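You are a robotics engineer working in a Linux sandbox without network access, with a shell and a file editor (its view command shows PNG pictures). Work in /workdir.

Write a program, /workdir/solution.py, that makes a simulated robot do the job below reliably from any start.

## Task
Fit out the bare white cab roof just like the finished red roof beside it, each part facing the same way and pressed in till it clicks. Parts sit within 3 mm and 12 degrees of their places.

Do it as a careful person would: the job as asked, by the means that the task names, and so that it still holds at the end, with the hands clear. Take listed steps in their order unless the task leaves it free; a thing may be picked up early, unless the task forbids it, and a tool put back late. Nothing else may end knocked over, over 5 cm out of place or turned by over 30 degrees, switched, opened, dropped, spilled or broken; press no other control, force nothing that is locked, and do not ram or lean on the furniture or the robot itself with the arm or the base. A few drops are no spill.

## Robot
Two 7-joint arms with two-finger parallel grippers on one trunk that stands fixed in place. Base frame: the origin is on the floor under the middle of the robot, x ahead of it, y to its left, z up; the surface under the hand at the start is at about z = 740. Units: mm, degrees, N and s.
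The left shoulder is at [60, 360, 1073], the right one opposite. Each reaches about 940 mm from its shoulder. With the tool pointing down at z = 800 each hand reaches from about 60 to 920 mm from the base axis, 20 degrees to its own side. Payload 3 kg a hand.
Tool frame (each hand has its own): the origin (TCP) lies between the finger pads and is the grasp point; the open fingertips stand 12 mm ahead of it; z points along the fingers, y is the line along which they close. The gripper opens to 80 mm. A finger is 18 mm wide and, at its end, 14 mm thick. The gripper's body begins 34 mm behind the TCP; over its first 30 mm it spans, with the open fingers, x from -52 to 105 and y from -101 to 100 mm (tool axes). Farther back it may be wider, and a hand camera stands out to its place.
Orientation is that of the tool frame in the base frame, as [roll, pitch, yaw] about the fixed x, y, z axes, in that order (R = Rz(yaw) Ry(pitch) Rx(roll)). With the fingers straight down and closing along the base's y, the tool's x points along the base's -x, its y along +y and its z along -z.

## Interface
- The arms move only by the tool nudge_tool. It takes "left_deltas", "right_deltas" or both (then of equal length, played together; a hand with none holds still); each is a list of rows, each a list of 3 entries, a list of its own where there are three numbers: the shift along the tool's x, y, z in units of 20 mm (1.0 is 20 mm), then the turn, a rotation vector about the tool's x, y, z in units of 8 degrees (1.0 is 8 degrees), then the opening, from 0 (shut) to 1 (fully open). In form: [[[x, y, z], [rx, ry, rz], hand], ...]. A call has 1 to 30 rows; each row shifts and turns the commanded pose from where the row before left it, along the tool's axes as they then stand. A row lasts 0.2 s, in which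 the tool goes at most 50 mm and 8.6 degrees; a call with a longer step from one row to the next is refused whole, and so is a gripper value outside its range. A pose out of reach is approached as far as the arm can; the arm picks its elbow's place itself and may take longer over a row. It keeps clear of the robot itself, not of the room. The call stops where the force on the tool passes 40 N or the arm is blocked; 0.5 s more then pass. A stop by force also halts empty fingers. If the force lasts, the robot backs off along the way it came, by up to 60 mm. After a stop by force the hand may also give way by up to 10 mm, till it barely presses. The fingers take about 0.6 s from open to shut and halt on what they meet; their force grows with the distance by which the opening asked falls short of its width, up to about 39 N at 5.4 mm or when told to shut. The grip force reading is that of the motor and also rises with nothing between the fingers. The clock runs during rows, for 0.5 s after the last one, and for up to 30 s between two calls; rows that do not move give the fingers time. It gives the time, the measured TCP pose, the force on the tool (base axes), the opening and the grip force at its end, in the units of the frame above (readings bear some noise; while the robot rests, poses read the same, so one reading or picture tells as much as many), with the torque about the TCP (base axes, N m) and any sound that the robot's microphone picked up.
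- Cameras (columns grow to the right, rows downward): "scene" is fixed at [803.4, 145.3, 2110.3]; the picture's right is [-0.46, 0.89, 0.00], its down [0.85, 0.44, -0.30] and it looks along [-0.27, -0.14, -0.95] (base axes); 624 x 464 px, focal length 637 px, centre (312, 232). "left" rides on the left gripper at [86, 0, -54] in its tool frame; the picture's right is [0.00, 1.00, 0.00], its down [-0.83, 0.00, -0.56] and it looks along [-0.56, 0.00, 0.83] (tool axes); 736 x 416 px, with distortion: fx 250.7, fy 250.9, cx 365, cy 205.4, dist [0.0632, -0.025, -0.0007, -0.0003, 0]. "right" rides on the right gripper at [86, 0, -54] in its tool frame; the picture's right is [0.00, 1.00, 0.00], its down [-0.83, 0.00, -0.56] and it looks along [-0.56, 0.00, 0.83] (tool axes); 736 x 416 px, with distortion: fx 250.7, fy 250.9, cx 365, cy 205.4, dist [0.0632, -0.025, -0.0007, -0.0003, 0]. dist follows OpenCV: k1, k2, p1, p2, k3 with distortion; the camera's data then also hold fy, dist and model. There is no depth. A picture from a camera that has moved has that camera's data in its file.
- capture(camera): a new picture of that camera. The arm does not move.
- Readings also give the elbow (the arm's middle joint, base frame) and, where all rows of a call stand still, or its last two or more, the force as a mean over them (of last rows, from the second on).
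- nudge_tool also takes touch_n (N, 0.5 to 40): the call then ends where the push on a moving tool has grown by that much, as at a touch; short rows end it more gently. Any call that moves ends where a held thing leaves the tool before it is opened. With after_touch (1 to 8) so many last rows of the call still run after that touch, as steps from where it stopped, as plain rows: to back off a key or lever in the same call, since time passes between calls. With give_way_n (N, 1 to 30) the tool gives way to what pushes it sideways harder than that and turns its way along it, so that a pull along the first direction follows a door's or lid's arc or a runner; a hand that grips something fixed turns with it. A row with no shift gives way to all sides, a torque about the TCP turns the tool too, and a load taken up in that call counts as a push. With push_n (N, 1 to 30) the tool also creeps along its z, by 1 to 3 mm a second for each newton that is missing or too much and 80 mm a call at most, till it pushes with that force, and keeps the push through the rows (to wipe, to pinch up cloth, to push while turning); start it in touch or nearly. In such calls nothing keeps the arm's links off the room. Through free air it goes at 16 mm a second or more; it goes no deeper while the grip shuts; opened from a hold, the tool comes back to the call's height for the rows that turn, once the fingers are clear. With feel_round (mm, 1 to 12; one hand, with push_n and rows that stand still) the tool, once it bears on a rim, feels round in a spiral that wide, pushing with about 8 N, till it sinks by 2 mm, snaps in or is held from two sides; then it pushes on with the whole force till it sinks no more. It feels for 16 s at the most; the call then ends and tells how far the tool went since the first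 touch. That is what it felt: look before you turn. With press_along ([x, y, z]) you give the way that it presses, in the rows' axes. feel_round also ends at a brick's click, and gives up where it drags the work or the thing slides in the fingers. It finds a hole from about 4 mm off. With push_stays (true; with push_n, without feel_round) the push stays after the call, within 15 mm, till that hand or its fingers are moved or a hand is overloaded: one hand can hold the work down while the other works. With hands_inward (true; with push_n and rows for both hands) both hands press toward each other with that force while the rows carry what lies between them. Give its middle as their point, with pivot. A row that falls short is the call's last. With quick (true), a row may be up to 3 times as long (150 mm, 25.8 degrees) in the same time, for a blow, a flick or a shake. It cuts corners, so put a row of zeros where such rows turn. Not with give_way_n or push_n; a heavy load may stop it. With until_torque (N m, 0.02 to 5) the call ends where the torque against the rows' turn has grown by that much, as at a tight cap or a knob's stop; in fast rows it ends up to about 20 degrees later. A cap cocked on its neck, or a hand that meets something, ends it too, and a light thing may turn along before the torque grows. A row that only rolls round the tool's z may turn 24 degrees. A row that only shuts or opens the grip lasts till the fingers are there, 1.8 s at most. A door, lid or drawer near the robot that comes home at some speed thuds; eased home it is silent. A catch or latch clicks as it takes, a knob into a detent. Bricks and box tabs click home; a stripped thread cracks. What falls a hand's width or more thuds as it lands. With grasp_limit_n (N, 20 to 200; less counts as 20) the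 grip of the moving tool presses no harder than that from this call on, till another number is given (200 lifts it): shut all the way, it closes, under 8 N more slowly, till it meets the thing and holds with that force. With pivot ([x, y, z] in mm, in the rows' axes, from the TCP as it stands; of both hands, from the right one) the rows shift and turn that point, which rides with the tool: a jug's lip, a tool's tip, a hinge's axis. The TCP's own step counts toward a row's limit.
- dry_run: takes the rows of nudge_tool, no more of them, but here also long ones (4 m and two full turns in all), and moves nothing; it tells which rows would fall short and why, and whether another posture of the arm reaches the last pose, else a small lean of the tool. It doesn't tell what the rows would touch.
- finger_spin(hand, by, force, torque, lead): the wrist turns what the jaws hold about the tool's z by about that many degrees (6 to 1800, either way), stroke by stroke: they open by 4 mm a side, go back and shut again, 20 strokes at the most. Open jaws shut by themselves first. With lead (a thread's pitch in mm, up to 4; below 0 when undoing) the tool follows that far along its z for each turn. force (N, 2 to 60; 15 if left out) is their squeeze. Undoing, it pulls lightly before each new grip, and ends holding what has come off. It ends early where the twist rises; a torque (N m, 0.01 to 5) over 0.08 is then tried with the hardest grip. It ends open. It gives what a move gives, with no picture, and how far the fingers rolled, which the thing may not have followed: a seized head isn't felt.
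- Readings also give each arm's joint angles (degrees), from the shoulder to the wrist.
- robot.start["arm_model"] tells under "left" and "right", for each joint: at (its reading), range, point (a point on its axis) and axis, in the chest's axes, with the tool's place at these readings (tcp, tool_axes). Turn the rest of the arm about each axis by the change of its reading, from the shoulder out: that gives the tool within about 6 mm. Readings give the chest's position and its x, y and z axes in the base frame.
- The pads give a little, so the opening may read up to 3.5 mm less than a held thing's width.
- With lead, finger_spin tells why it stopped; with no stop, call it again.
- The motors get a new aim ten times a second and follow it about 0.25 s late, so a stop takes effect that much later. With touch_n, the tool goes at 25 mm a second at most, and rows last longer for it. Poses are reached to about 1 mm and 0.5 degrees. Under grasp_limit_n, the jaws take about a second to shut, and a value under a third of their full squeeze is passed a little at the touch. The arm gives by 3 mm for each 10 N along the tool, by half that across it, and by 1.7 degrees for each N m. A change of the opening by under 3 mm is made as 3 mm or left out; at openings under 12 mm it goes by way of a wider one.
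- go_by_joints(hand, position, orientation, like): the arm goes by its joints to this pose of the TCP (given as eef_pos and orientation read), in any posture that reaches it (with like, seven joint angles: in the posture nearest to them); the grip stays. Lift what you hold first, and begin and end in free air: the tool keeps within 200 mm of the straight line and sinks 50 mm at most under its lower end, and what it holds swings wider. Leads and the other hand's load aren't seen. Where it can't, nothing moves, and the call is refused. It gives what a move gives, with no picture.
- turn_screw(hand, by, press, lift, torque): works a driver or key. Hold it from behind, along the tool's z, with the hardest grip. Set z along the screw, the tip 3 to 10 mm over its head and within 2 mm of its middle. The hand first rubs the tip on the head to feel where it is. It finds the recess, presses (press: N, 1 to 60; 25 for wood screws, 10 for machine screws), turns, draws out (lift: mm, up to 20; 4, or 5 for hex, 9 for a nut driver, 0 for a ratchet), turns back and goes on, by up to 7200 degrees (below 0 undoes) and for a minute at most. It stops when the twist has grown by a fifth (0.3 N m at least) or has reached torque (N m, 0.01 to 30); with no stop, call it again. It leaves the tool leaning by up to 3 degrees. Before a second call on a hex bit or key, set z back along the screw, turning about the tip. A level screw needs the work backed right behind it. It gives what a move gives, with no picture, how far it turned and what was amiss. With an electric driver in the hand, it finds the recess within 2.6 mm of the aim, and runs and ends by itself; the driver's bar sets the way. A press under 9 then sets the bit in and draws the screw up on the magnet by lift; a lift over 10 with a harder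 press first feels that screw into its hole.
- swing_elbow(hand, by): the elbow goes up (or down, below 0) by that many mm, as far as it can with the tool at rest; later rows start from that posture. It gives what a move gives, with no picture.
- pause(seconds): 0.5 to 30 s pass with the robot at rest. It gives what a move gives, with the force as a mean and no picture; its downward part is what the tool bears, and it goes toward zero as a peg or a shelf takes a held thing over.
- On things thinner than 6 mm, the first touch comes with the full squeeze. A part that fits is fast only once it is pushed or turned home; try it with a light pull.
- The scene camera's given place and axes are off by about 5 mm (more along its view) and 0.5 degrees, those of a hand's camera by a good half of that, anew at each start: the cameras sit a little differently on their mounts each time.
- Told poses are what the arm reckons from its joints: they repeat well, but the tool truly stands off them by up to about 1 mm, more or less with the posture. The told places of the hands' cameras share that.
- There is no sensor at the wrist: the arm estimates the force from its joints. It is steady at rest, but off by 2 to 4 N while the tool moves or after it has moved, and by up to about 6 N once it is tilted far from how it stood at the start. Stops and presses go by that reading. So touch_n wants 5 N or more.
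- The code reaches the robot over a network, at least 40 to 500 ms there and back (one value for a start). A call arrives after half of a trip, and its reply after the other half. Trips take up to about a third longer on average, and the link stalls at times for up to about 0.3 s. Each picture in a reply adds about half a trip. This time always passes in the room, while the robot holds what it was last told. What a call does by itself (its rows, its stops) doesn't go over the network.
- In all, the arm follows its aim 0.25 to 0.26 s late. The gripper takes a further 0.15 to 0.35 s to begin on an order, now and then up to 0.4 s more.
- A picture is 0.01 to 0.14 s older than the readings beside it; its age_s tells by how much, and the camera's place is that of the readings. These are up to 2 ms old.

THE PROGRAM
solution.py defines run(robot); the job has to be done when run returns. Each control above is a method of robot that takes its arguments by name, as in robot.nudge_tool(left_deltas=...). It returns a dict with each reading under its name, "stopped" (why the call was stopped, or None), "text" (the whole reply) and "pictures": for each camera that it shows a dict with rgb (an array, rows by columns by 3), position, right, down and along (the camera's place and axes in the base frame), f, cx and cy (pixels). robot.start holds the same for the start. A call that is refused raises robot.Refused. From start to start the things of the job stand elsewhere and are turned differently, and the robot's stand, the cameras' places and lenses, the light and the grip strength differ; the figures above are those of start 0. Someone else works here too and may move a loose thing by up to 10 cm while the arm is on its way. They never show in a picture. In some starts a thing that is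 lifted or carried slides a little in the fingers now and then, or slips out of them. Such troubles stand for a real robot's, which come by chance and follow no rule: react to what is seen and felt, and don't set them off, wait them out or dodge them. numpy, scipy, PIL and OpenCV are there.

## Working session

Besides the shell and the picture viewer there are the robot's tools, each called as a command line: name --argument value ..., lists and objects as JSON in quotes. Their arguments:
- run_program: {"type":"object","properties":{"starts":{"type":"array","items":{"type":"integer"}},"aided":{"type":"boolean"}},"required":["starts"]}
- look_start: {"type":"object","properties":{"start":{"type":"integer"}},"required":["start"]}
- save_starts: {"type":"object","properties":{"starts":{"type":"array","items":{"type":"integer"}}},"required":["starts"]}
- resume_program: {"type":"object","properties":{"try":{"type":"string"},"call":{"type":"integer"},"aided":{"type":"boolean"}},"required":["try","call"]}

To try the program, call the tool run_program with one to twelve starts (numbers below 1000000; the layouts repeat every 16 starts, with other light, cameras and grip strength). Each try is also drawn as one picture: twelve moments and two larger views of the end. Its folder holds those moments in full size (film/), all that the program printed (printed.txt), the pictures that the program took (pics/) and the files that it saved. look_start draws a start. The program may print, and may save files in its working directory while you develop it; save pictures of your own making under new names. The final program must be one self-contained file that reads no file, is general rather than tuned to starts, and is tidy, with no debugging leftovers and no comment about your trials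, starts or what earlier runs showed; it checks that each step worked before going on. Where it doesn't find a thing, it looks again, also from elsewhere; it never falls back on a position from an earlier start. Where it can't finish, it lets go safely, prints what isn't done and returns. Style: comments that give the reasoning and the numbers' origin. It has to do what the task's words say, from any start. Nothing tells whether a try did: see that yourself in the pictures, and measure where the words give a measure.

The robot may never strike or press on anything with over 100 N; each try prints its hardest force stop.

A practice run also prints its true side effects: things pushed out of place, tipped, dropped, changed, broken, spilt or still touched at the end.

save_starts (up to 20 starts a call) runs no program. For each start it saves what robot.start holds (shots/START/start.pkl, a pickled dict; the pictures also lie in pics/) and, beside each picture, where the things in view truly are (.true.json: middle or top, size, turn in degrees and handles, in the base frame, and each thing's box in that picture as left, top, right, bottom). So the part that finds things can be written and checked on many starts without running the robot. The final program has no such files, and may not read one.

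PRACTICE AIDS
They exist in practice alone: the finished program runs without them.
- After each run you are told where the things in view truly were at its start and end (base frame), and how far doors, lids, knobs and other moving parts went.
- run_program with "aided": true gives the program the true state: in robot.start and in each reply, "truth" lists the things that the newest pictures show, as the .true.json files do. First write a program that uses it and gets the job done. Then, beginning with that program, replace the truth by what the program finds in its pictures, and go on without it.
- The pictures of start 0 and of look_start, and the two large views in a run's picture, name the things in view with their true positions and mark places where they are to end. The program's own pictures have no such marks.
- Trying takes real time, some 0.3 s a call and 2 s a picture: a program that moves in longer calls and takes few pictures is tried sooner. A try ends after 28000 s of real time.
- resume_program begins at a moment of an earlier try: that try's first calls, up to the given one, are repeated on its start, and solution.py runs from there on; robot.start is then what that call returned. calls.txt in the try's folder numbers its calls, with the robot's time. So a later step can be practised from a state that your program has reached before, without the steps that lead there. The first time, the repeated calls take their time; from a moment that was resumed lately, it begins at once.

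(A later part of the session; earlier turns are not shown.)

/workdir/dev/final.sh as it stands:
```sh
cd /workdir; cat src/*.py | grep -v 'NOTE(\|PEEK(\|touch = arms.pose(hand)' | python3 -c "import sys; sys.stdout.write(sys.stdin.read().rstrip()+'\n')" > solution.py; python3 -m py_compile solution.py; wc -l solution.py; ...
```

run_program --starts '[106,107,114,113]' --aided true

```text
start 106: the program ran to its end; ended at 171 s after 104 calls; force stops 0; side effects: none; picture: runs/023_start106/film.png
truly, at the start (base frame, mm): bare cab roof middle [548.0, 90.0, 760.0], turned -90.0 degrees; spot lamp middle [440.0, 232.0, 746.0], turned 84.0 degrees; spot lamp middle [440.0, 10.0, 746.0], turned 120.0 degrees; spot lamp middle [645.0, 207.0, 746.0], turned -171.0 degrees; spot lamp middle [401.0, -63.0, 746.0], turned 132.0 degrees; long air horn middle [558.0, -165.0, 747.0], turned -108.0 degrees; short air horn middle [443.0, -168.0, 747.0], turned -49.0 degrees; beacon middle [650.0, 270.0, 748.0], turned 132.0 degrees; beacon middle [624.0, 274.0, 748.0], turned 171.0 degrees; roof cooler middle [597.0, -238.0, 751.0], turned 164.0 degrees; aerial middle [568.0, -111.0, 793.0], turned -92.0 degrees; lamp block middle [545.0, 258.0, 749.0], turned -90.0 degrees; horn block middle [529.0, -81.0, 749.0], turned -92.0 degrees; finished cab roof middle [541.0, 423.0, 799.0], turned -85.0 degrees; loading ramp middle [720.0, 377.0, 746.0], turned -90.0 degrees; spare floor panel middle [745.0, 150.0, 744.0], turned -90.0 degrees
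truly, at the end (base frame, mm): bare cab roof middle [548.0, 90.0, 760.0], turned -90.0 degrees; spot lamp middle [440.0, 232.0, 746.0], turned 84.0 degrees; spot lamp middle [440.0, 10.0, 746.0], turned 120.0 degrees; spot lamp middle [645.0, 207.0, 746.0], turned -171.0 degrees; spot lamp middle [401.0, -63.0, 746.0], turned 132.0 degrees; long air horn middle [558.0, -165.0, 747.0], turned -108.0 degrees; short air horn middle [443.0, -168.0, 747.0], turned -49.0 degrees; beacon middle [650.0, 270.0, 748.0], turned 132.0 degrees; beacon middle [624.0, 274.0, 748.0], turned 171.0 degrees; roof cooler middle [597.0, -238.0, 751.0], turned 164.0 degrees; aerial middle [619.0, 73.0, 815.0], turned -99.0 degrees; finished cab roof middle [541.0, 423.0, 799.0], turned -85.0 degrees; lamp block middle [545.0, 258.0, 749.0], turned -90.0 degrees; spare wheel middle [720.0, -545.0, 751.0], turned -90.0 degrees; loading ramp middle [720.0, 377.0, 746.0], turned -90.0 degrees; near cab door middle [425.0, -845.0, 899.0], turned to 0.0 degrees (shut 0.0, open 80.0)
truly, parts that move: near cab door turns from 0 (shut) to 80 (open) degrees: 0 at the start, 0 to 0 on the way, 0 at the end
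fitted 1 t 171 cpu 42

start 107: the program ran to its end; ended at 224 s after 149 calls; force stops 0; side effects: none; picture: runs/023_start107/film.png
truly, at the start (base frame, mm): bare cab roof middle [570.0, 60.0, 760.0], turned 0.0 degrees; spot lamp middle [666.0, 194.0, 746.0], turned 40.0 degrees; spot lamp middle [503.0, 288.0, 746.0], turned 27.0 degrees; spot lamp middle [598.0, 195.0, 746.0], turned 163.0 degrees; spot lamp middle [697.0, 285.0, 746.0], turned 175.0 degrees; long air horn middle [536.0, -168.0, 747.0], turned 156.0 degrees; short air horn middle [609.0, -148.0, 747.0], turned 115.0 degrees; beacon middle [478.0, 253.0, 748.0], turned -178.0 degrees; beacon middle [557.0, 213.0, 748.0], turned -86.0 degrees; roof cooler middle [646.0, -225.0, 751.0], turned -63.0 degrees; aerial middle [635.0, -115.0, 793.0], turned -90.0 degrees; lamp block middle [597.0, 274.0, 749.0], turned -89.0 degrees; finished cab roof middle [621.0, 440.0, 799.0], turned -90.0 degrees; horn block middle [595.0, -87.0, 749.0], turned -90.0 degrees; loading ramp middle [770.0, 377.0, 746.0], turned -90.0 degrees; model skip middle [780.0, -295.0, 763.0], turned 0.0 degrees
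truly, at the end (base frame, mm): bare cab roof middle [570.0, 60.0, 760.0], turned 0.0 degrees; spot lamp middle [666.0, 194.0, 746.0], turned 40.0 degrees; spot lamp middle [503.0, 288.0, 746.0], turned 27.0 degrees; spot lamp middle [598.0, 195.0, 746.0], turned 163.0 degrees; spot lamp middle [697.0, 285.0, 746.0], turned 175.0 degrees; long air horn middle [536.0, -168.0, 747.0], turned 156.0 degrees; short air horn middle [609.0, -148.0, 747.0], turned 115.0 degrees; beacon middle [478.0, 253.0, 748.0], turned -178.0 degrees; beacon middle [557.0, 213.0, 748.0], turned -86.0 degrees; roof cooler middle [646.0, -225.0, 751.0], turned -63.0 degrees; aerial middle [586.0, 132.0, 815.0], turned -104.0 degrees; finished cab roof middle [621.0, 440.0, 799.0], turned -90.0 degrees; lamp block middle [597.0, 274.0, 749.0], turned -89.0 degrees; near cab door middle [475.0, -845.0, 899.0], turned to 0.0 degrees (shut 0.0, open 80.0); spare wheel middle [770.0, -545.0, 751.0], turned -90.0 degrees; loading ramp middle [770.0, 377.0, 746.0], turned -90.0 degrees
truly, parts that move: near cab door turns from 0 (shut) to 80 (open) degrees: 0 at the start, 0 to 0 on the way, 0 at the end
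fitted 1 t 224 cpu 42

start 114: the program ran to its end; ended at 226 s after 137 calls; force stops 0; side effects: none; picture: runs/023_start114/film.png
truly, at the start (base frame, mm): bare cab roof middle [648.0, 90.0, 760.0], turned -90.0 degrees; spot lamp middle [649.0, 201.0, 746.0], turned 38.0 degrees; spot lamp middle [512.0, 203.0, 746.0], turned -173.0 degrees; spot lamp middle [749.0, 197.0, 746.0], turned -1.0 degrees; spot lamp middle [745.0, 252.0, 746.0], turned -16.0 degrees; long air horn middle [628.0, -202.0, 747.0], turned 105.0 degrees; short air horn middle [688.0, -124.0, 747.0], turned 172.0 degrees; beacon middle [521.0, 343.0, 748.0], turned 130.0 degrees; beacon middle [512.0, 8.0, 748.0], turned -156.0 degrees; roof cooler middle [742.0, -52.0, 751.0], turned 150.0 degrees; aerial middle [641.0, -98.0, 793.0], turned -86.0 degrees; horn block middle [600.0, -72.0, 749.0], turned -86.0 degrees; lamp block middle [645.0, 258.0, 749.0], turned -90.0 degrees; model skip middle [830.0, -295.0, 763.0], turned 0.0 degrees; finished cab roof middle [648.0, 428.0, 799.0], turned -87.0 degrees; yellow duster middle [923.0, -144.0, 740.0], its own corners [[823.0, -40.0, 741.0], [817.0, -238.0, 741.0], [1016.0, -244.0, 742.0], [1022.0, -47.0, 741.0]], 100% lying open
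truly, at the end (base frame, mm): bare cab roof middle [648.0, 90.0, 760.0], turned -90.0 degrees; spot lamp middle [649.0, 201.0, 746.0], turned 38.0 degrees; spot lamp middle [512.0, 203.0, 746.0], turned -173.0 degrees; spot lamp middle [749.0, 197.0, 746.0], turned -1.0 degrees; spot lamp middle [745.0, 252.0, 746.0], turned -16.0 degrees; long air horn middle [628.0, -202.0, 747.0], turned 105.0 degrees; short air horn middle [688.0, -124.0, 747.0], turned 172.0 degrees; beacon middle [521.0, 343.0, 748.0], turned 130.0 degrees; beacon middle [512.0, 8.0, 748.0], turned -156.0 degrees; roof cooler middle [742.0, -52.0, 751.0], turned 150.0 degrees; aerial middle [719.0, 73.0, 815.0], turned -103.0 degrees; finished cab roof middle [648.0, 428.0, 799.0], turned -87.0 degrees; lamp block middle [645.0, 258.0, 749.0], turned -90.0 degrees; near cab door middle [525.0, -845.0, 899.0], turned to 0.0 degrees (shut 0.0, open 80.0)
truly, parts that move: near cab door turns from 0 (shut) to 80 (open) degrees: 0 at the start, 0 to 0 on the way, 0 at the end
fitted 1 t 226 cpu 42

start 113: the program ran to its end; ended at 205 s after 126 calls; force stops 0; side effects: none; picture: runs/023_start113/film.png
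truly, at the start (base frame, mm): bare cab roof middle [610.0, 81.0, 760.0], turned -82.0 degrees; spot lamp middle [478.0, 54.0, 746.0], turned 15.0 degrees; spot lamp middle [670.0, 222.0, 746.0], turned 0.0 degrees; spot lamp middle [482.0, 108.0, 746.0], turned -170.0 degrees; spot lamp middle [496.0, 227.0, 746.0], turned -92.0 degrees; long air horn middle [546.0, -150.0, 747.0], turned 122.0 degrees; short air horn middle [469.0, 9.0, 747.0], turned 110.0 degrees; beacon middle [679.0, 264.0, 748.0], turned 128.0 degrees; beacon middle [503.0, 267.0, 748.0], turned -125.0 degrees; roof cooler middle [681.0, -213.0, 751.0], turned -34.0 degrees; aerial middle [634.0, -114.0, 793.0], turned -84.0 degrees; horn block middle [591.0, -90.0, 749.0], turned -84.0 degrees; finished cab roof middle [598.0, 425.0, 799.0], turned -94.0 degrees; lamp block middle [595.0, 258.0, 749.0], turned -90.0 degrees; loading ramp middle [770.0, 377.0, 746.0], turned -90.0 degrees
truly, at the end (base frame, mm): bare cab roof middle [610.0, 81.0, 760.0], turned -82.0 degrees; spot lamp middle [478.0, 54.0, 746.0], turned 15.0 degrees; spot lamp middle [670.0, 222.0, 746.0], turned 0.0 degrees; spot lamp middle [482.0, 108.0, 746.0], turned -170.0 degrees; spot lamp middle [496.0, 227.0, 746.0], turned -92.0 degrees; long air horn middle [546.0, -150.0, 747.0], turned 122.0 degrees; short air horn middle [469.0, 9.0, 747.0], turned 110.0 degrees; beacon middle [679.0, 264.0, 748.0], turned 128.0 degrees; beacon middle [503.0, 267.0, 748.0], turned -125.0 degrees; roof cooler middle [681.0, -213.0, 751.0], turned -34.0 degrees; aerial middle [683.0, 74.0, 815.0], turned -69.0 degrees; finished cab roof middle [598.0, 425.0, 799.0], turned -94.0 degrees; lamp block middle [595.0, 258.0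, 749.0], turned -90.0 degrees; near cab door middle [475.0, -845.0, 899.0], turned to 0.0 degrees (shut 0.0, open 80.0); spare wheel middle [770.0, -545.0, 751.0], turned -90.0 degrees; loading ramp middle [770.0, 377.0, 746.0], turned -90.0 degrees
truly, parts that move: near cab door turns from 0 (shut) to 80 (open) degrees: 0 at the start, 0 to 0 on the way, 0 at the end
fitted 1 t 205 cpu 43
```

```bash
cd /workdir && for s in 106 107 114 113; do echo $s; grep "off (\|hover\|press\|TROUBLE\|Error" runs/023_start$s/notes.txt | sed 's/  */ /g' | cut -c1-80 | paste -sd'|' | sed 's/in hand hover//g; s/press aerial/P/g; s/yaw [-0-9.]*//g; s/w 1\..//g'; done
```

```text
106
 134 off (0, 0, -4.5)| 141  [ 0.1 -0.3 3.9] tilt 1  | 143 P [0.2 0.3 5.8] [0.2 0.3 5.8] False : the force on the tool chan| 148  [0.1 0.3 4. ] tilt 0  | 149 P [-0.1 0.9 11. ] [-0.1 0.9 11. ] False : the force on the tool | 154  [-0.2 -0.4 4.3] tilt 0  | 156 P [ 0. 0.1 11.5] [ 0. 0.1 11.5] False : the force on the tool ch| 160  [ 0.2 -0.2 4.3] tilt 0  | 164 P [0.2 0.1 6. ] [0.9 0.9 4.6] True 
107
 135 off (-1.7, 1.7)| 143  [ 2.3 -1.8 -0.1] tilt 0  | 145 P [ 0.8 -0.2 7.2] [ 0.8 -0.2 7.2] False the force on the tool ch| 149  [ 2.7 -1.7 -0.7] tilt 0  | 151 P [ 0.5 -0.1 7.2] [ 0.5 -0.1 7.2] False the force on the tool ch| 156  [ 2.7 -1.2 -0.4] tilt 0  | 158 P [-0.3 -0.2 7.2] [-0.3 -0.2 7.2] False the force on the tool ch| 163  [ 2.4 -1.8 -0.6] tilt 1  | 165 P [ 0.3 -0.4 7.2] [ 0.3 -0.4 7.2] False the force on the tool ch| 169  [ 2.8 -1.7 -0.5] tilt 1  | 171 P [ 0.1 -0.2 6.9] [ 0.1 -0.2 6.9] False the force on the tool ch| 176  [ 2.7 -1.6 -0.8] tilt 1  | 178 P [ 0.4 -0.3 7.1] [ 0.4 -0.3 7.1] False the force on the tool ch| 182  [ 2.9 -2.1 -0.3] tilt 1  | 184 P [ 0. -0.1 7. ] [ 0. -0.1 7. ] False the force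 on the tool chan| 188  [ 2.3 -1.9 -0.5] tilt 1  | 190 P [0.2 0.5 6.8] [0.2 0.5 6.8] False the force on the tool change| 195  [ 3. -2. -0.4] tilt 1  | 196 P [-0.3 0.1 6.7] [-0.3 0.1 6.7] False the force on the tool chan| 203  [ 2.6 -1.8 -1.1] tilt 1  | 205 P [0.5 0.2 6.7] [0.5 0.2 6.7] False the force on the tool change| 210  [ 2.5 -1.1 -0.6] tilt 2  | 218 P [-0.3 -0.1 6.4] [ 1.5 -3.3 -3.8] True it sank and bears again,
114
 148 off (0, -2.2)| 156  [-1.2 2.1 1. ] tilt 0  | 158 P [-0. 0.1 7.2] [-0. 0.1 7.2] False the force on the tool change| 165  [-1.3 2.1 -0.4] tilt 0  | 167 P [-0.3 -0.3 6.5] [-0.3 -0.3 6.5] False the force on the tool ch| 174  [-0.8 2.2 -0.3] tilt 0  | 177 P [ 0.5 -0.4 8. ] [ 0.5 -0.4 8. ] False the force on the tool ch| 182  [-0.8 2.1 0.2] tilt 0  | 184 P [ 0.2 -0. 7.6] [ 0.2 -0. 7.6] False the force on the tool chan| 189  [-0.3 1.9 0.1] tilt 0  | 191 P [ 0.3 -0.2 7.9] [ 0.3 -0.2 7.9] False the force on the tool ch| 198  [-1. 2.6 -0.5] tilt 0  | 200 P [ 1.1 -0.1 6.8] [ 1.1 -0.1 6.8] False the force on the tool ch| 206  [-1.3 2.1 0.1] tilt 0  | 208 P [ 0.9 -0.3 7.8] [ 0.9 -0.3 7.8] False the force on the tool ch| 214  [-0.6 2.8 -0.3] tilt 0  | 218 P [-0.3 -0.4 1.1] [ 0.3 -0.6 -0.2] True 
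113
 140 off (2.2, 1.8)| 148  [-2.5 -2.3 -0.4] tilt 0  | 150 P [0.4 0.1 6.9] [0.4 0.1 6.9] False : the force on the tool chan| 155  [-2.3 -1.2 -0.7] tilt 0  | 157 P [-0. 0.1 5.9] [-0. 0.1 5.9] False : the force on the tool chan| 163  [-1.6 -1.7 0.2] tilt 0  | 165 P [-0.6 -0. 6.9] [-0.6 -0. 6.9] False : the force on the tool ch| 172  [-2. -2. -0.3] tilt 0  | 174 P [ 0.1 -0.2 6.4] [ 0.1 -0.2 6.4] False : the force on the tool | 179  [-1.8 -1.4 -0.3] tilt 0  | 181 P [ 0.9 -0.9 5.6] [ 0.9 -0.9 5.6] False : the force on the tool | 186  [-1.8 -1.7 -0.9] tilt 0  | 188 P [0.1 0.2 7.1] [0.1 0.2 7.1] False : the force on the tool chan| 193  [-1.9 -2.1 -0.3] tilt 0  | 196 P [0.3 0.4 0.2] [ 0.9 0.6 -1. ] True 
```

```bash
cd /workdir && bash dev/final.sh && cp solution.py dev/final_024.py && cp -r src dev/src_024 && diff dev/final_018.py solution.py | grep '^[<>]' | cut -c1-130; grep -n "NOTE\|PEEK\|TRUTH\|truth\|open(" solution.py; python3 -m pyflakes solution.py 2>&1 | head -3
```

```text
1695 solution.py
>     def shut(self, hand, gently=False):
>         """Shut the jaws with their full force, or with the least that they can be held to."""
>         hand.opening = 0
>         self.play({hand: [self.pose(hand)] * 2}, grasp_limit_n=20 if gently else 200)
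> 
<         grasps.sort(key=self.room, reverse=True)
>         # Held the long way, 28 mm and more, a beacon or lamp may swing round and spring out of the jaws.
>         grasps.sort(key=lambda grasp: self.room(grasp) - 0.15 * np.clip(grasp.width - 24, 0, 6), reverse=True)
>         # In a mere pinch the part may turn to a narrower side, and a hard squeeze would shoot it out.
>         pinch = isinstance(plan, Moving)
<             arms.set_jaws(hand, 0)
<         # In a mere pinch the part may turn to a narrower side.
<         if short >= 3 or not arms.grips(hand, grasp.width, 0.4 * grasp.width * isinstance(plan, Moving)):
>             arms.shut(hand, gently=pinch)
>         if short >= 3 or not arms.grips(hand, grasp.width, 0.4 * grasp.width * pinch):
<             arms.set_jaws(taker, 0)
>             arms.shut(taker)
<         # Push fits take up to 30 N.  The spiral finds a hole from 4 mm off; the last one is wider.
<         push = dict(push_n=30, press_along=(-hold[:3, 2]).tolist())
<         arms.clicked = False
>         push = dict(push_n=30, press_along=(-hold[:3, 2]).tolist())  # push fits take up to 30 N
>         # A peg enters from 1.2 mm off, and by feeling round in a spiral from 4.  The aerial, held
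>         # by its whip, swings in the fingers instead, so it first probes with light, straight touches.
>         probes = [(0, 0), (1.5, 0), (-1.5, 0), (0, 0), (0, 1.5), (0, -1.5), *product((1.5, -1.5), repeat=2)]
>         tries = [(aside, 0) for aside in probes if kind.name == "aerial"] + [((0, 0), spiral) for spiral in (4, 4, 7)]
>         arms.clicked, rim = False, 7
<             for spiral in (4, 4, 7):
>             for aside, spiral in tries:
<                 goal = scene.white @ seated
>                 goal = scene.white @ seated @ shift(aside)
>                 # A slide in the fingers adds to both, so the highest touch counts as the rim.
<                 if short < 4.5:
>                 rim = max(rim, min(short, 15))
>                 if short < rim - 2.5:
<                 if short < 15 and not arms.clicked:
>                 if spiral and short < 15 and not arms.clicked:
python3.13: No module named pyflakes
```

run_program --starts '[215,216,217,218,223,210,212,214]'

```text
start 215: the program ran to its end; ended at 1329 s after 638 calls; force stops 0; side effects: none; picture: runs/024_start215/film.png
truly, at the start (base frame, mm): bare cab roof middle [598.0, 90.0, 760.0], turned -90.0 degrees; spot lamp middle [550.0, 322.0, 746.0], turned 78.0 degrees; spot lamp middle [505.0, 258.0, 746.0], turned -50.0 degrees; spot lamp middle [502.0, 362.0, 746.0], turned -8.0 degrees; spot lamp middle [618.0, 202.0, 746.0], turned -126.0 degrees; long air horn middle [478.0, 167.0, 747.0], turned -142.0 degrees; short air horn middle [559.0, -198.0, 747.0], turned -145.0 degrees; beacon middle [675.0, 236.0, 748.0], turned 170.0 degrees; beacon middle [462.0, 89.0, 748.0], turned 135.0 degrees; roof cooler middle [497.0, -58.0, 751.0], turned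 -167.0 degrees; aerial middle [671.0, -142.0, 793.0], turned -87.0 degrees; lamp block middle [595.0, 258.0, 749.0], turned -90.0 degrees; finished cab roof middle [615.0, 441.0, 799.0], turned -89.0 degrees; horn block middle [630.0, -116.0, 749.0], turned -87.0 degrees; loading ramp middle [770.0, 377.0, 746.0], turned -90.0 degrees; model skip middle [780.0, -295.0, 763.0], turned 0.0 degrees
truly, at the end (base frame, mm): bare cab roof middle [594.0, 89.0, 760.0], turned -91.0 degrees; spot lamp middle [559.0, 38.0, 787.0], turned -91.0 degrees; spot lamp middle [560.0, 72.0, 787.0], turned -91.0 degrees; spot lamp middle [560.0, 106.0, 787.0], turned -91.0 degrees; spot lamp middle [560.0, 140.0, 787.0], turned -91.0 degrees; long air horn middle [610.0, 139.0, 785.0], turned -90.0 degrees; short air horn middle [617.0, 37.0, 785.0], turned -90.0 degrees; beacon middle [665.0, 20.0, 787.0], turned -166.0 degrees; beacon middle [666.0, 156.0, 787.0], turned 164.0 degrees; roof cooler middle [615.0, 88.0, 784.0], turned -90.0 degrees; aerial middle [665.0, 71.0, 815.0], turned -43.0 degrees; finished cab roof middle [615.0, 441.0, 799.0], turned -89.0 degrees; lamp block middle [595.0, 258.0, 749.0], turned -90.0 degrees; near cab door middle [475.0, -845.0, 899.0], turned to 0.0 degrees (shut 0.0, open 80.0); spare wheel middle [770.0, -545.0, 751.0], turned -90.0 degrees; loading ramp middle [770.0, 377.0, 746.0], turned -90.0 degrees
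truly, parts that move: near cab door turns from 0 (shut) to 80 (open) degrees: 0 at the start, 0 to 0 on the way, 0 at the end
the yellow lamp is not where it seemed to be
All parts have clicked in.

start 216: the program ran to its end; ended at 1341 s after 558 calls; force stops 0; side effects: none; picture: runs/024_start216/film.png
truly, at the start (base frame, mm): bare cab roof middle [448.0, 90.0, 760.0], turned -90.0 degrees; spot lamp middle [542.0, 221.0, 746.0], turned 125.0 degrees; spot lamp middle [331.0, -29.0, 746.0], turned 8.0 degrees; spot lamp middle [494.0, 202.0, 746.0], turned 79.0 degrees; spot lamp middle [558.0, -6.0, 746.0], turned 21.0 degrees; long air horn middle [504.0, -168.0, 747.0], turned -111.0 degrees; short air horn middle [462.0, -24.0, 747.0], turned -157.0 degrees; beacon middle [416.0, 329.0, 748.0], turned 85.0 degrees; beacon middle [358.0, 277.0, 748.0], turned -173.0 degrees; roof cooler middle [434.0, -195.0, 751.0], turned -126.0 degrees; aerial middle [485.0, -115.0, 793.0], turned -90.0 degrees; model skip middle [630.0, -295.0, 763.0], turned 0.0 degrees; cup of nuts middle [755.0, -285.0, 770.0], turned -90.0 degrees; loading ramp middle [620.0, 377.0, 746.0], turned -90.0 degrees; stray screw middle [564.0, 243.0, 742.0], turned -111.0 degrees; yellow duster middle [723.0, -144.0, 740.0], its own corners [[623.0, -40.0, 741.0], [617.0, -238.0, 741.0], [816.0, -244.0, 742.0], [822.0, -47.0, 741.0]], 100% lying open
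truly, at the end (base frame, mm): bare cab roof middle [446.0, 91.0, 760.0], turned -90.0 degrees; spot lamp middle [411.0, 142.0, 787.0], turned -90.0 degrees; spot lamp middle [412.0, 74.0, 787.0], turned -89.0 degrees; spot lamp middle [411.0, 108.0, 787.0], turned -90.0 degrees; spot lamp middle [412.0, 40.0, 787.0], turned -89.0 degrees; long air horn middle [461.0, 142.0, 785.0], turned -90.0 degrees; short air horn middle [470.0, 40.0, 785.0], turned -90.0 degrees; beacon middle [517.0, 159.0, 787.0], turned -135.0 degrees; beacon middle [518.0, 23.0, 787.0], turned 49.0 degrees; roof cooler middle [467.0, 91.0, 784.0], turned -90.0 degrees; aerial middle [517.0, 74.0, 815.0], turned -99.0 degrees; finished cab roof middle [455.0, 428.0, 799.0], turned -88.0 degrees; spare wheel middle [620.0, -545.0, 751.0], turned -90.0 degrees; loading ramp middle [620.0, 377.0, 746.0], turned -90.0 degrees; lamp block middle [445.0, 258.0, 749.0], turned -90.0 degrees; model timber middle [685.0, -438.0, 747.0], turned -85.0 degrees
All parts have clicked in.

start 217: the program ran to its end; ended at 1238 s after 601 calls; force stops 0; side effects: none; picture: runs/024_start217/film.png
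truly, at the start (base frame, mm): bare cab roof middle [648.0, 90.0, 760.0], turned -90.0 degrees; spot lamp middle [757.0, 159.0, 746.0], turned -64.0 degrees; spot lamp middle [729.0, 274.0, 746.0], turned -178.0 degrees; spot lamp middle [757.0, 101.0, 746.0], turned -1.0 degrees; spot lamp middle [558.0, 220.0, 746.0], turned -165.0 degrees; long air horn middle [685.0, -171.0, 747.0], turned -176.0 degrees; short air horn middle [520.0, 14.0, 747.0], turned 41.0 degrees; beacon middle [526.0, 94.0, 748.0], turned 157.0 degrees; beacon middle [743.0, 210.0, 748.0], turned -83.0 degrees; roof cooler middle [614.0, -188.0, 751.0], turned 49.0 degrees; aerial middle [720.0, -95.0, 793.0], turned -80.0 degrees; horn block middle [676.0, -73.0, 749.0], turned -80.0 degrees; lamp block middle [634.0, 260.0, 749.0], turned -92.0 degrees; finished cab roof middle [640.0, 436.0, 799.0], turned -93.0 degrees
truly, at the end (base frame, mm): bare cab roof middle [647.0, 90.0, 760.0], turned -90.0 degrees; spot lamp middle [613.0, 40.0, 787.0], turned -90.0 degrees; spot lamp middle [613.0, 108.0, 787.0], turned -90.0 degrees; spot lamp middle [613.0, 74.0, 787.0], turned -91.0 degrees; spot lamp middle [614.0, 142.0, 787.0], turned -90.0 degrees; long air horn middle [664.0, 141.0, 785.0], turned -90.0 degrees; short air horn middle [671.0, 39.0, 785.0], turned -91.0 degrees; beacon middle [719.0, 158.0, 787.0], turned 59.0 degrees; beacon middle [718.0, 22.0, 787.0], turned -166.0 degrees; roof cooler middle [669.0, 90.0, 784.0], turned 90.0 degrees; aerial middle [719.0, 73.0, 815.0], turned -38.0 degrees; finished cab roof middle [640.0, 436.0, 799.0], turned -93.0 degrees; lamp block middle [634.0, 260.0, 749.0], turned -92.0 degrees; near cab door middle [525.0, -845.0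, 899.0], turned to 0.0 degrees (shut 0.0, open 80.0)
truly, parts that move: truck front wheels turns from 0 (shut) to 360 (open) degrees: -0 at the start, -0 to -0 on the way, -0 at the end; near cab door turns from 0 (shut) to 80 (open) degrees: 0 at the start, 0 to 0 on the way, 0 at the end
the left hand fell short of its goal
All parts have clicked in.

start 218: the program ran to its end; ended at 1051 s after 514 calls; force stops 0; side effects: none; picture: runs/024_start218/film.png
truly, at the start (base frame, mm): bare cab roof middle [547.0, 90.0, 760.0], turned -90.0 degrees; spot lamp middle [440.0, 232.0, 746.0], turned 84.0 degrees; spot lamp middle [440.0, 10.0, 746.0], turned 120.0 degrees; spot lamp middle [645.0, 207.0, 746.0], turned -171.0 degrees; spot lamp middle [401.0, -63.0, 746.0], turned 132.0 degrees; long air horn middle [559.0, -165.0, 747.0], turned -107.0 degrees; short air horn middle [443.0, -168.0, 747.0], turned -49.0 degrees; beacon middle [650.0, 270.0, 748.0], turned 132.0 degrees; beacon middle [624.0, 274.0, 748.0], turned 171.0 degrees; roof cooler middle [597.0, -238.0, 751.0], turned 164.0 degrees; aerial middle [568.0, -111.0, 793.0], turned -92.0 degrees; lamp block middle [545.0, 259.0, 749.0], turned -90.0 degrees; model skip middle [730.0, -295.0, 763.0], turned 0.0 degrees; stray screw middle [682.0, -357.0, 742.0], turned -106.0 degrees; finished cab roof middle [541.0, 423.0, 799.0], turned -85.0 degrees; stray screw middle [664.0, 243.0, 742.0], turned -111.0 degrees
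truly, at the end (base frame, mm): bare cab roof middle [547.0, 90.0, 760.0], turned -90.0 degrees; spot lamp middle [513.0, 39.0, 787.0], turned -90.0 degrees; spot lamp middle [513.0, 107.0, 787.0], turned -90.0 degrees; spot lamp middle [513.0, 73.0, 787.0], turned -90.0 degrees; spot lamp middle [513.0, 141.0, 787.0], turned -89.0 degrees; long air horn middle [563.0, 141.0, 785.0], turned -90.0 degrees; short air horn middle [571.0, 39.0, 785.0], turned -90.0 degrees; beacon middle [618.0, 22.0, 787.0], turned -166.0 degrees; beacon middle [618.0, 158.0, 787.0], turned 165.0 degrees; roof cooler middle [568.0, 90.0, 784.0], turned -90.0 degrees; aerial middle [618.0, 73.0, 815.0], turned -96.0 degrees; finished cab roof middle [541.0, 423.0, 799.0], turned -85.0 degrees; lamp block middle [545.0, 258.0, 749.0], turned -90.0 degrees; spare wheel middle [720.0, -545.0, 751.0], turned -90.0 degrees; loading ramp middle [720.0, 377.0, 746.0], turned -90.0 degrees; near cab door middle [425.0, -845.0, 899.0], turned to 0.0 degrees (shut 0.0, open 80.0)
truly, parts that move: near cab door turns from 0 (shut) to 80 (open) degrees: 0 at the start, 0 to 0 on the way, 0 at the end
the fingers met something above the beacon
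All parts have clicked in.

start 223: the program ran to its end; ended at 1173 s after 524 calls; force stops 0; side effects: none; picture: runs/024_start223/film.png
truly, at the start (base frame, mm): bare cab roof middle [409.0, 2.0, 760.0], turned -92.0 degrees; spot lamp middle [535.0, 140.0, 746.0], turned 4.0 degrees; spot lamp middle [332.0, 181.0, 746.0], turned 27.0 degrees; spot lamp middle [328.0, 129.0, 746.0], turned 157.0 degrees; spot lamp middle [344.0, -144.0, 746.0], turned -8.0 degrees; long air horn middle [316.0, -211.0, 747.0], turned -128.0 degrees; short air horn middle [555.0, 37.0, 747.0], turned -165.0 degrees; beacon middle [410.0, 227.0, 748.0], turned 27.0 degrees; beacon middle [491.0, 213.0, 748.0], turned 103.0 degrees; roof cooler middle [476.0, -307.0, 751.0], turned -78.0 degrees; aerial middle [488.0, -201.0, 793.0], turned -82.0 degrees; paint brush middle [714.0, -109.0, 745.0], turned 5.0 degrees; yellow duster middle [723.0, -244.0, 740.0], its own corners [[623.0, -140.0, 741.0], [617.0, -338.0, 741.0], [816.0, -344.0, 742.0], [822.0, -147.0, 741.0]], 100% lying open; stray screw middle [580.0, -45.0, 742.0], turned -35.0 degrees; horn block middle [445.0, -178.0, 749.0], turned -82.0 degrees; paint stirrer middle [741.0, -66.0, 744.0], turned -10.0 degrees
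truly, at the end (base frame, mm): bare cab roof middle [378.0, 5.0, 760.0], turned -90.0 degrees; spot lamp middle [345.0, 56.0, 787.0], turned -90.0 degrees; spot lamp middle [344.0, 22.0, 787.0], turned -91.0 degrees; spot lamp middle [344.0, -12.0, 787.0], turned -90.0 degrees; spot lamp middle [344.0, -46.0, 787.0], turned -90.0 degrees; long air horn middle [395.0, 55.0, 785.0], turned -90.0 degrees; short air horn middle [402.0, -47.0, 785.0], turned -91.0 degrees; beacon middle [450.0, 72.0, 787.0], turned 135.0 degrees; beacon middle [449.0, -64.0, 787.0], turned -136.0 degrees; roof cooler middle [400.0, 4.0, 784.0], turned -91.0 degrees; aerial middle [450.0, -13.0, 815.0], turned -76.0 degrees; finished cab roof middle [442.0, 332.0, 799.0], turned -93.0 degrees; model skip middle [630.0, -395.0, 763.0], turned 0.0 degrees; spare wheel middle [620.0, -645.0, 751.0], turned -90.0 degrees; model timber middle [685.0, -538.0, 747.0], turned -85.0 degrees; loading ramp middle [620.0, 277.0, 746.0], turned -90.0 degrees
All parts have clicked in.

start 210: the program ran to its end; ended at 1250 s after 614 calls; force stops 0; side effects: none; picture: runs/024_start210/film.png
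truly, at the start (base frame, mm): bare cab roof middle [648.0, 90.0, 760.0], turned -90.0 degrees; spot lamp middle [649.0, 201.0, 746.0], turned 38.0 degrees; spot lamp middle [512.0, 203.0, 746.0], turned -173.0 degrees; spot lamp middle [749.0, 197.0, 746.0], turned -1.0 degrees; spot lamp middle [745.0, 252.0, 746.0], turned -16.0 degrees; long air horn middle [628.0, -202.0, 747.0], turned 105.0 degrees; short air horn middle [688.0, -124.0, 747.0], turned 172.0 degrees; beacon middle [521.0, 343.0, 748.0], turned 130.0 degrees; beacon middle [512.0, 8.0, 748.0], turned -156.0 degrees; roof cooler middle [742.0, -52.0, 751.0], turned 150.0 degrees; aerial middle [641.0, -98.0, 793.0], turned -86.0 degrees; finished cab roof middle [648.0, 428.0, 799.0], turned -87.0 degrees; lamp block middle [645.0, 258.0, 749.0], turned -90.0 degrees; loading ramp middle [820.0, 377.0, 746.0], turned -90.0 degrees; horn block middle [600.0, -72.0, 749.0], turned -86.0 degrees; spare floor panel middle [845.0, 150.0, 744.0], turned -90.0 degrees
truly, at the end (base frame, mm): bare cab roof middle [643.0, 89.0, 760.0], turned -87.0 degrees; spot lamp middle [611.0, 36.0, 787.0], turned -87.0 degrees; spot lamp middle [608.0, 104.0, 787.0], turned -87.0 degrees; spot lamp middle [610.0, 70.0, 787.0], turned -87.0 degrees; spot lamp middle [606.0, 138.0, 787.0], turned -88.0 degrees; long air horn middle [656.0, 141.0, 785.0], turned -87.0 degrees; short air horn middle [669.0, 39.0, 785.0], turned -87.0 degrees; beacon middle [711.0, 161.0, 787.0], turned 33.0 degrees; beacon middle [718.0, 25.0, 787.0], turned 168.0 degrees; roof cooler middle [664.0, 90.0, 784.0], turned 93.0 degrees; aerial middle [715.0, 76.0, 815.0], turned -76.0 degrees; finished cab roof middle [648.0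, 428.0, 799.0], turned -87.0 degrees; lamp block middle [645.0, 258.0, 749.0], turned -90.0 degrees; near cab door middle [525.0, -845.0, 899.0], turned to 0.0 degrees (shut 0.0, open 80.0)
truly, parts that move: near cab door turns from 0 (shut) to 80 (open) degrees: 0 at the start, 0 to 0 on the way, 0 at the end
the left camera could not be calibrated
the left camera could not be calibrated
All parts have clicked in.

start 212: the program ran to its end; ended at 1115 s after 502 calls; force stops 0; side effects: none; picture: runs/024_start212/film.png
truly, at the start (base frame, mm): bare cab roof middle [600.0, 73.0, 760.0], turned -88.0 degrees; spot lamp middle [694.0, 196.0, 746.0], turned 64.0 degrees; spot lamp middle [693.0, 313.0, 746.0], turned -145.0 degrees; spot lamp middle [485.0, 204.0, 746.0], turned 104.0 degrees; spot lamp middle [476.0, 162.0, 746.0], turned 102.0 degrees; long air horn middle [586.0, -190.0, 747.0], turned -134.0 degrees; short air horn middle [503.0, -135.0, 747.0], turned 135.0 degrees; beacon middle [512.0, 281.0, 748.0], turned -131.0 degrees; beacon middle [466.0, 248.0, 748.0], turned -172.0 degrees; roof cooler middle [483.0, -86.0, 751.0], turned 79.0 degrees; aerial middle [647.0, -106.0, 793.0], turned -88.0 degrees; horn block middle [606.0, -79.0, 749.0], turned -88.0 degrees; finished cab roof middle [570.0, 433.0, 799.0], turned -86.0 degrees; lamp block middle [595.0, 258.0, 749.0], turned -90.0 degrees; model skip middle [780.0, -295.0, 763.0], turned 0.0 degrees; loading ramp middle [770.0, 377.0, 746.0], turned -90.0 degrees
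truly, at the end (base frame, mm): bare cab roof middle [598.0, 72.0, 760.0], turned -89.0 degrees; spot lamp middle [562.0, 122.0, 787.0], turned -90.0 degrees; spot lamp middle [563.0, 88.0, 787.0], turned -89.0 degrees; spot lamp middle [564.0, 54.0, 787.0], turned -89.0 degrees; spot lamp middle [565.0, 20.0, 787.0], turned -89.0 degrees; long air horn middle [612.0, 123.0, 785.0], turned -89.0 degrees; short air horn middle [623.0, 21.0, 785.0], turned -89.0 degrees; beacon middle [671.0, 6.0, 787.0], turned 166.0 degrees; beacon middle [668.0, 141.0, 787.0], turned 2.0 degrees; roof cooler middle [619.0, 72.0, 784.0], turned 91.0 degrees; aerial middle [670.0, 56.0, 815.0], turned -83.0 degrees; finished cab roof middle [570.0, 433.0, 799.0], turned -86.0 degrees; lamp block middle [595.0, 258.0, 749.0], turned -90.0 degrees; near cab door middle [475.0, -845.0, 899.0], turned to 0.0 degrees (shut 0.0, open 80.0); spare wheel middle [770.0, -545.0, 751.0], turned -90.0 degrees; loading ramp middle [770.0, 377.0, 746.0], turned -90.0 degrees
truly, parts that move: near cab door turns from 0 (shut) to 80 (open) degrees: 0 at the start, 0 to 0 on the way, 0 at the end
the yellow lamp is not where it seemed to be
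All parts have clicked in.

start 214: the program ran to its end; ended at 1159 s after 506 calls; force stops 0; side effects: none; picture: runs/024_start214/film.png
truly, at the start (base frame, mm): bare cab roof middle [538.0, 44.0, 760.0], turned -90.0 degrees; spot lamp middle [645.0, 259.0, 746.0], turned -95.0 degrees; spot lamp middle [436.0, -109.0, 746.0], turned 65.0 degrees; spot lamp middle [419.0, 39.0, 746.0], turned 113.0 degrees; spot lamp middle [658.0, 217.0, 746.0], turned 78.0 degrees; long air horn middle [452.0, -211.0, 747.0], turned 85.0 degrees; short air horn middle [650.0, 133.0, 747.0], turned -167.0 degrees; beacon middle [488.0, 285.0, 748.0], turned -2.0 degrees; beacon middle [416.0, 195.0, 748.0], turned -145.0 degrees; roof cooler middle [538.0, -240.0, 751.0], turned 61.0 degrees; aerial middle [640.0, -161.0, 793.0], turned -90.0 degrees; finished cab roof middle [530.0, 386.0, 799.0], turned -94.0 degrees; lamp block middle [521.0, 220.0, 749.0], turned -94.0 degrees; loading ramp middle [720.0, 327.0, 746.0], turned -90.0 degrees; horn block middle [600.0, -132.0, 749.0], turned -90.0 degrees; plywood bracket blank middle [825.0, 255.0, 742.0], turned -103.0 degrees
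truly, at the end (base frame, mm): bare cab roof middle [536.0, 42.0, 760.0], turned -90.0 degrees; spot lamp middle [501.0, 93.0, 787.0], turned -90.0 degrees; spot lamp middle [502.0, 25.0, 787.0], turned -90.0 degrees; spot lamp middle [501.0, 59.0, 787.0], turned -90.0 degrees; spot lamp middle [502.0, -9.0, 787.0], turned -90.0 degrees; long air horn middle [551.0, 93.0, 785.0], turned -90.0 degrees; short air horn middle [560.0, -9.0, 785.0], turned -90.0 degrees; beacon middle [607.0, 110.0, 787.0], turned 15.0 degrees; beacon middle [607.0, -26.0, 787.0], turned -140.0 degrees; roof cooler middle [557.0, 42.0, 784.0], turned 90.0 degrees; aerial middle [607.0, 25.0, 815.0], turned -43.0 degrees; finished cab roof middle [530.0, 386.0, 799.0], turned -94.0 degrees; lamp block middle [521.0, 220.0, 749.0], turned -94.0 degrees; spare wheel middle [720.0, -595.0, 751.0], turned -90.0 degrees; model skip middle [730.0, -345.0, 763.0], turned 0.0 degrees; loading ramp middle [720.0, 327.0, 746.0], turned -90.0 degrees
the beacon is not where it seemed to be
All parts have clicked in.
```

```bash
cd /workdir; ls; ls runs | tail -20; cmp solution.py dev/final_024.py && echo same; cat dev/ends.py
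```

```text
__pycache__
dev
pics
runs
shots
solution.py
src
start0
v
021_start110
021_start113
021_start114
021_start119
022_start106
022_start107
022_start113
022_start114
023_start106
023_start107
023_start113
023_start114
024_start210
024_start212
024_start214
024_start215
024_start216
024_start217
024_start218
024_start223
same
# red roof (first close view) beside white roof (first of the last two views) for each run folder
import sys,glob,cv2,numpy as np
t=[]
for d in sys.argv[1:]:
    fs=[f for f in sorted(glob.glob('/workdir/runs/%s/pics/*.png'%d),key=lambda f:int(f.split('/')[-1].split('_')[0])) if not f.split('/')[-1].startswith('000')]
    ims=[cv2.resize(cv2.imread(f)[50:310,225:505],None,fx=1.15,fy=1.15,interpolation=cv2.INTER_CUBIC) for f in (fs[22],fs[-2])]
    cv2.putText(ims[0],d,(4,18),0,0.6,(0,255,0),2); t.append(np.hstack(ims))
if len(t)%2: t.append(0*t[0])
cv2.imwrite('/workdir/v/a.png',np.vstack([np.hstack(t[i:i+2]) for i in range(0,len(t),2)]))
```

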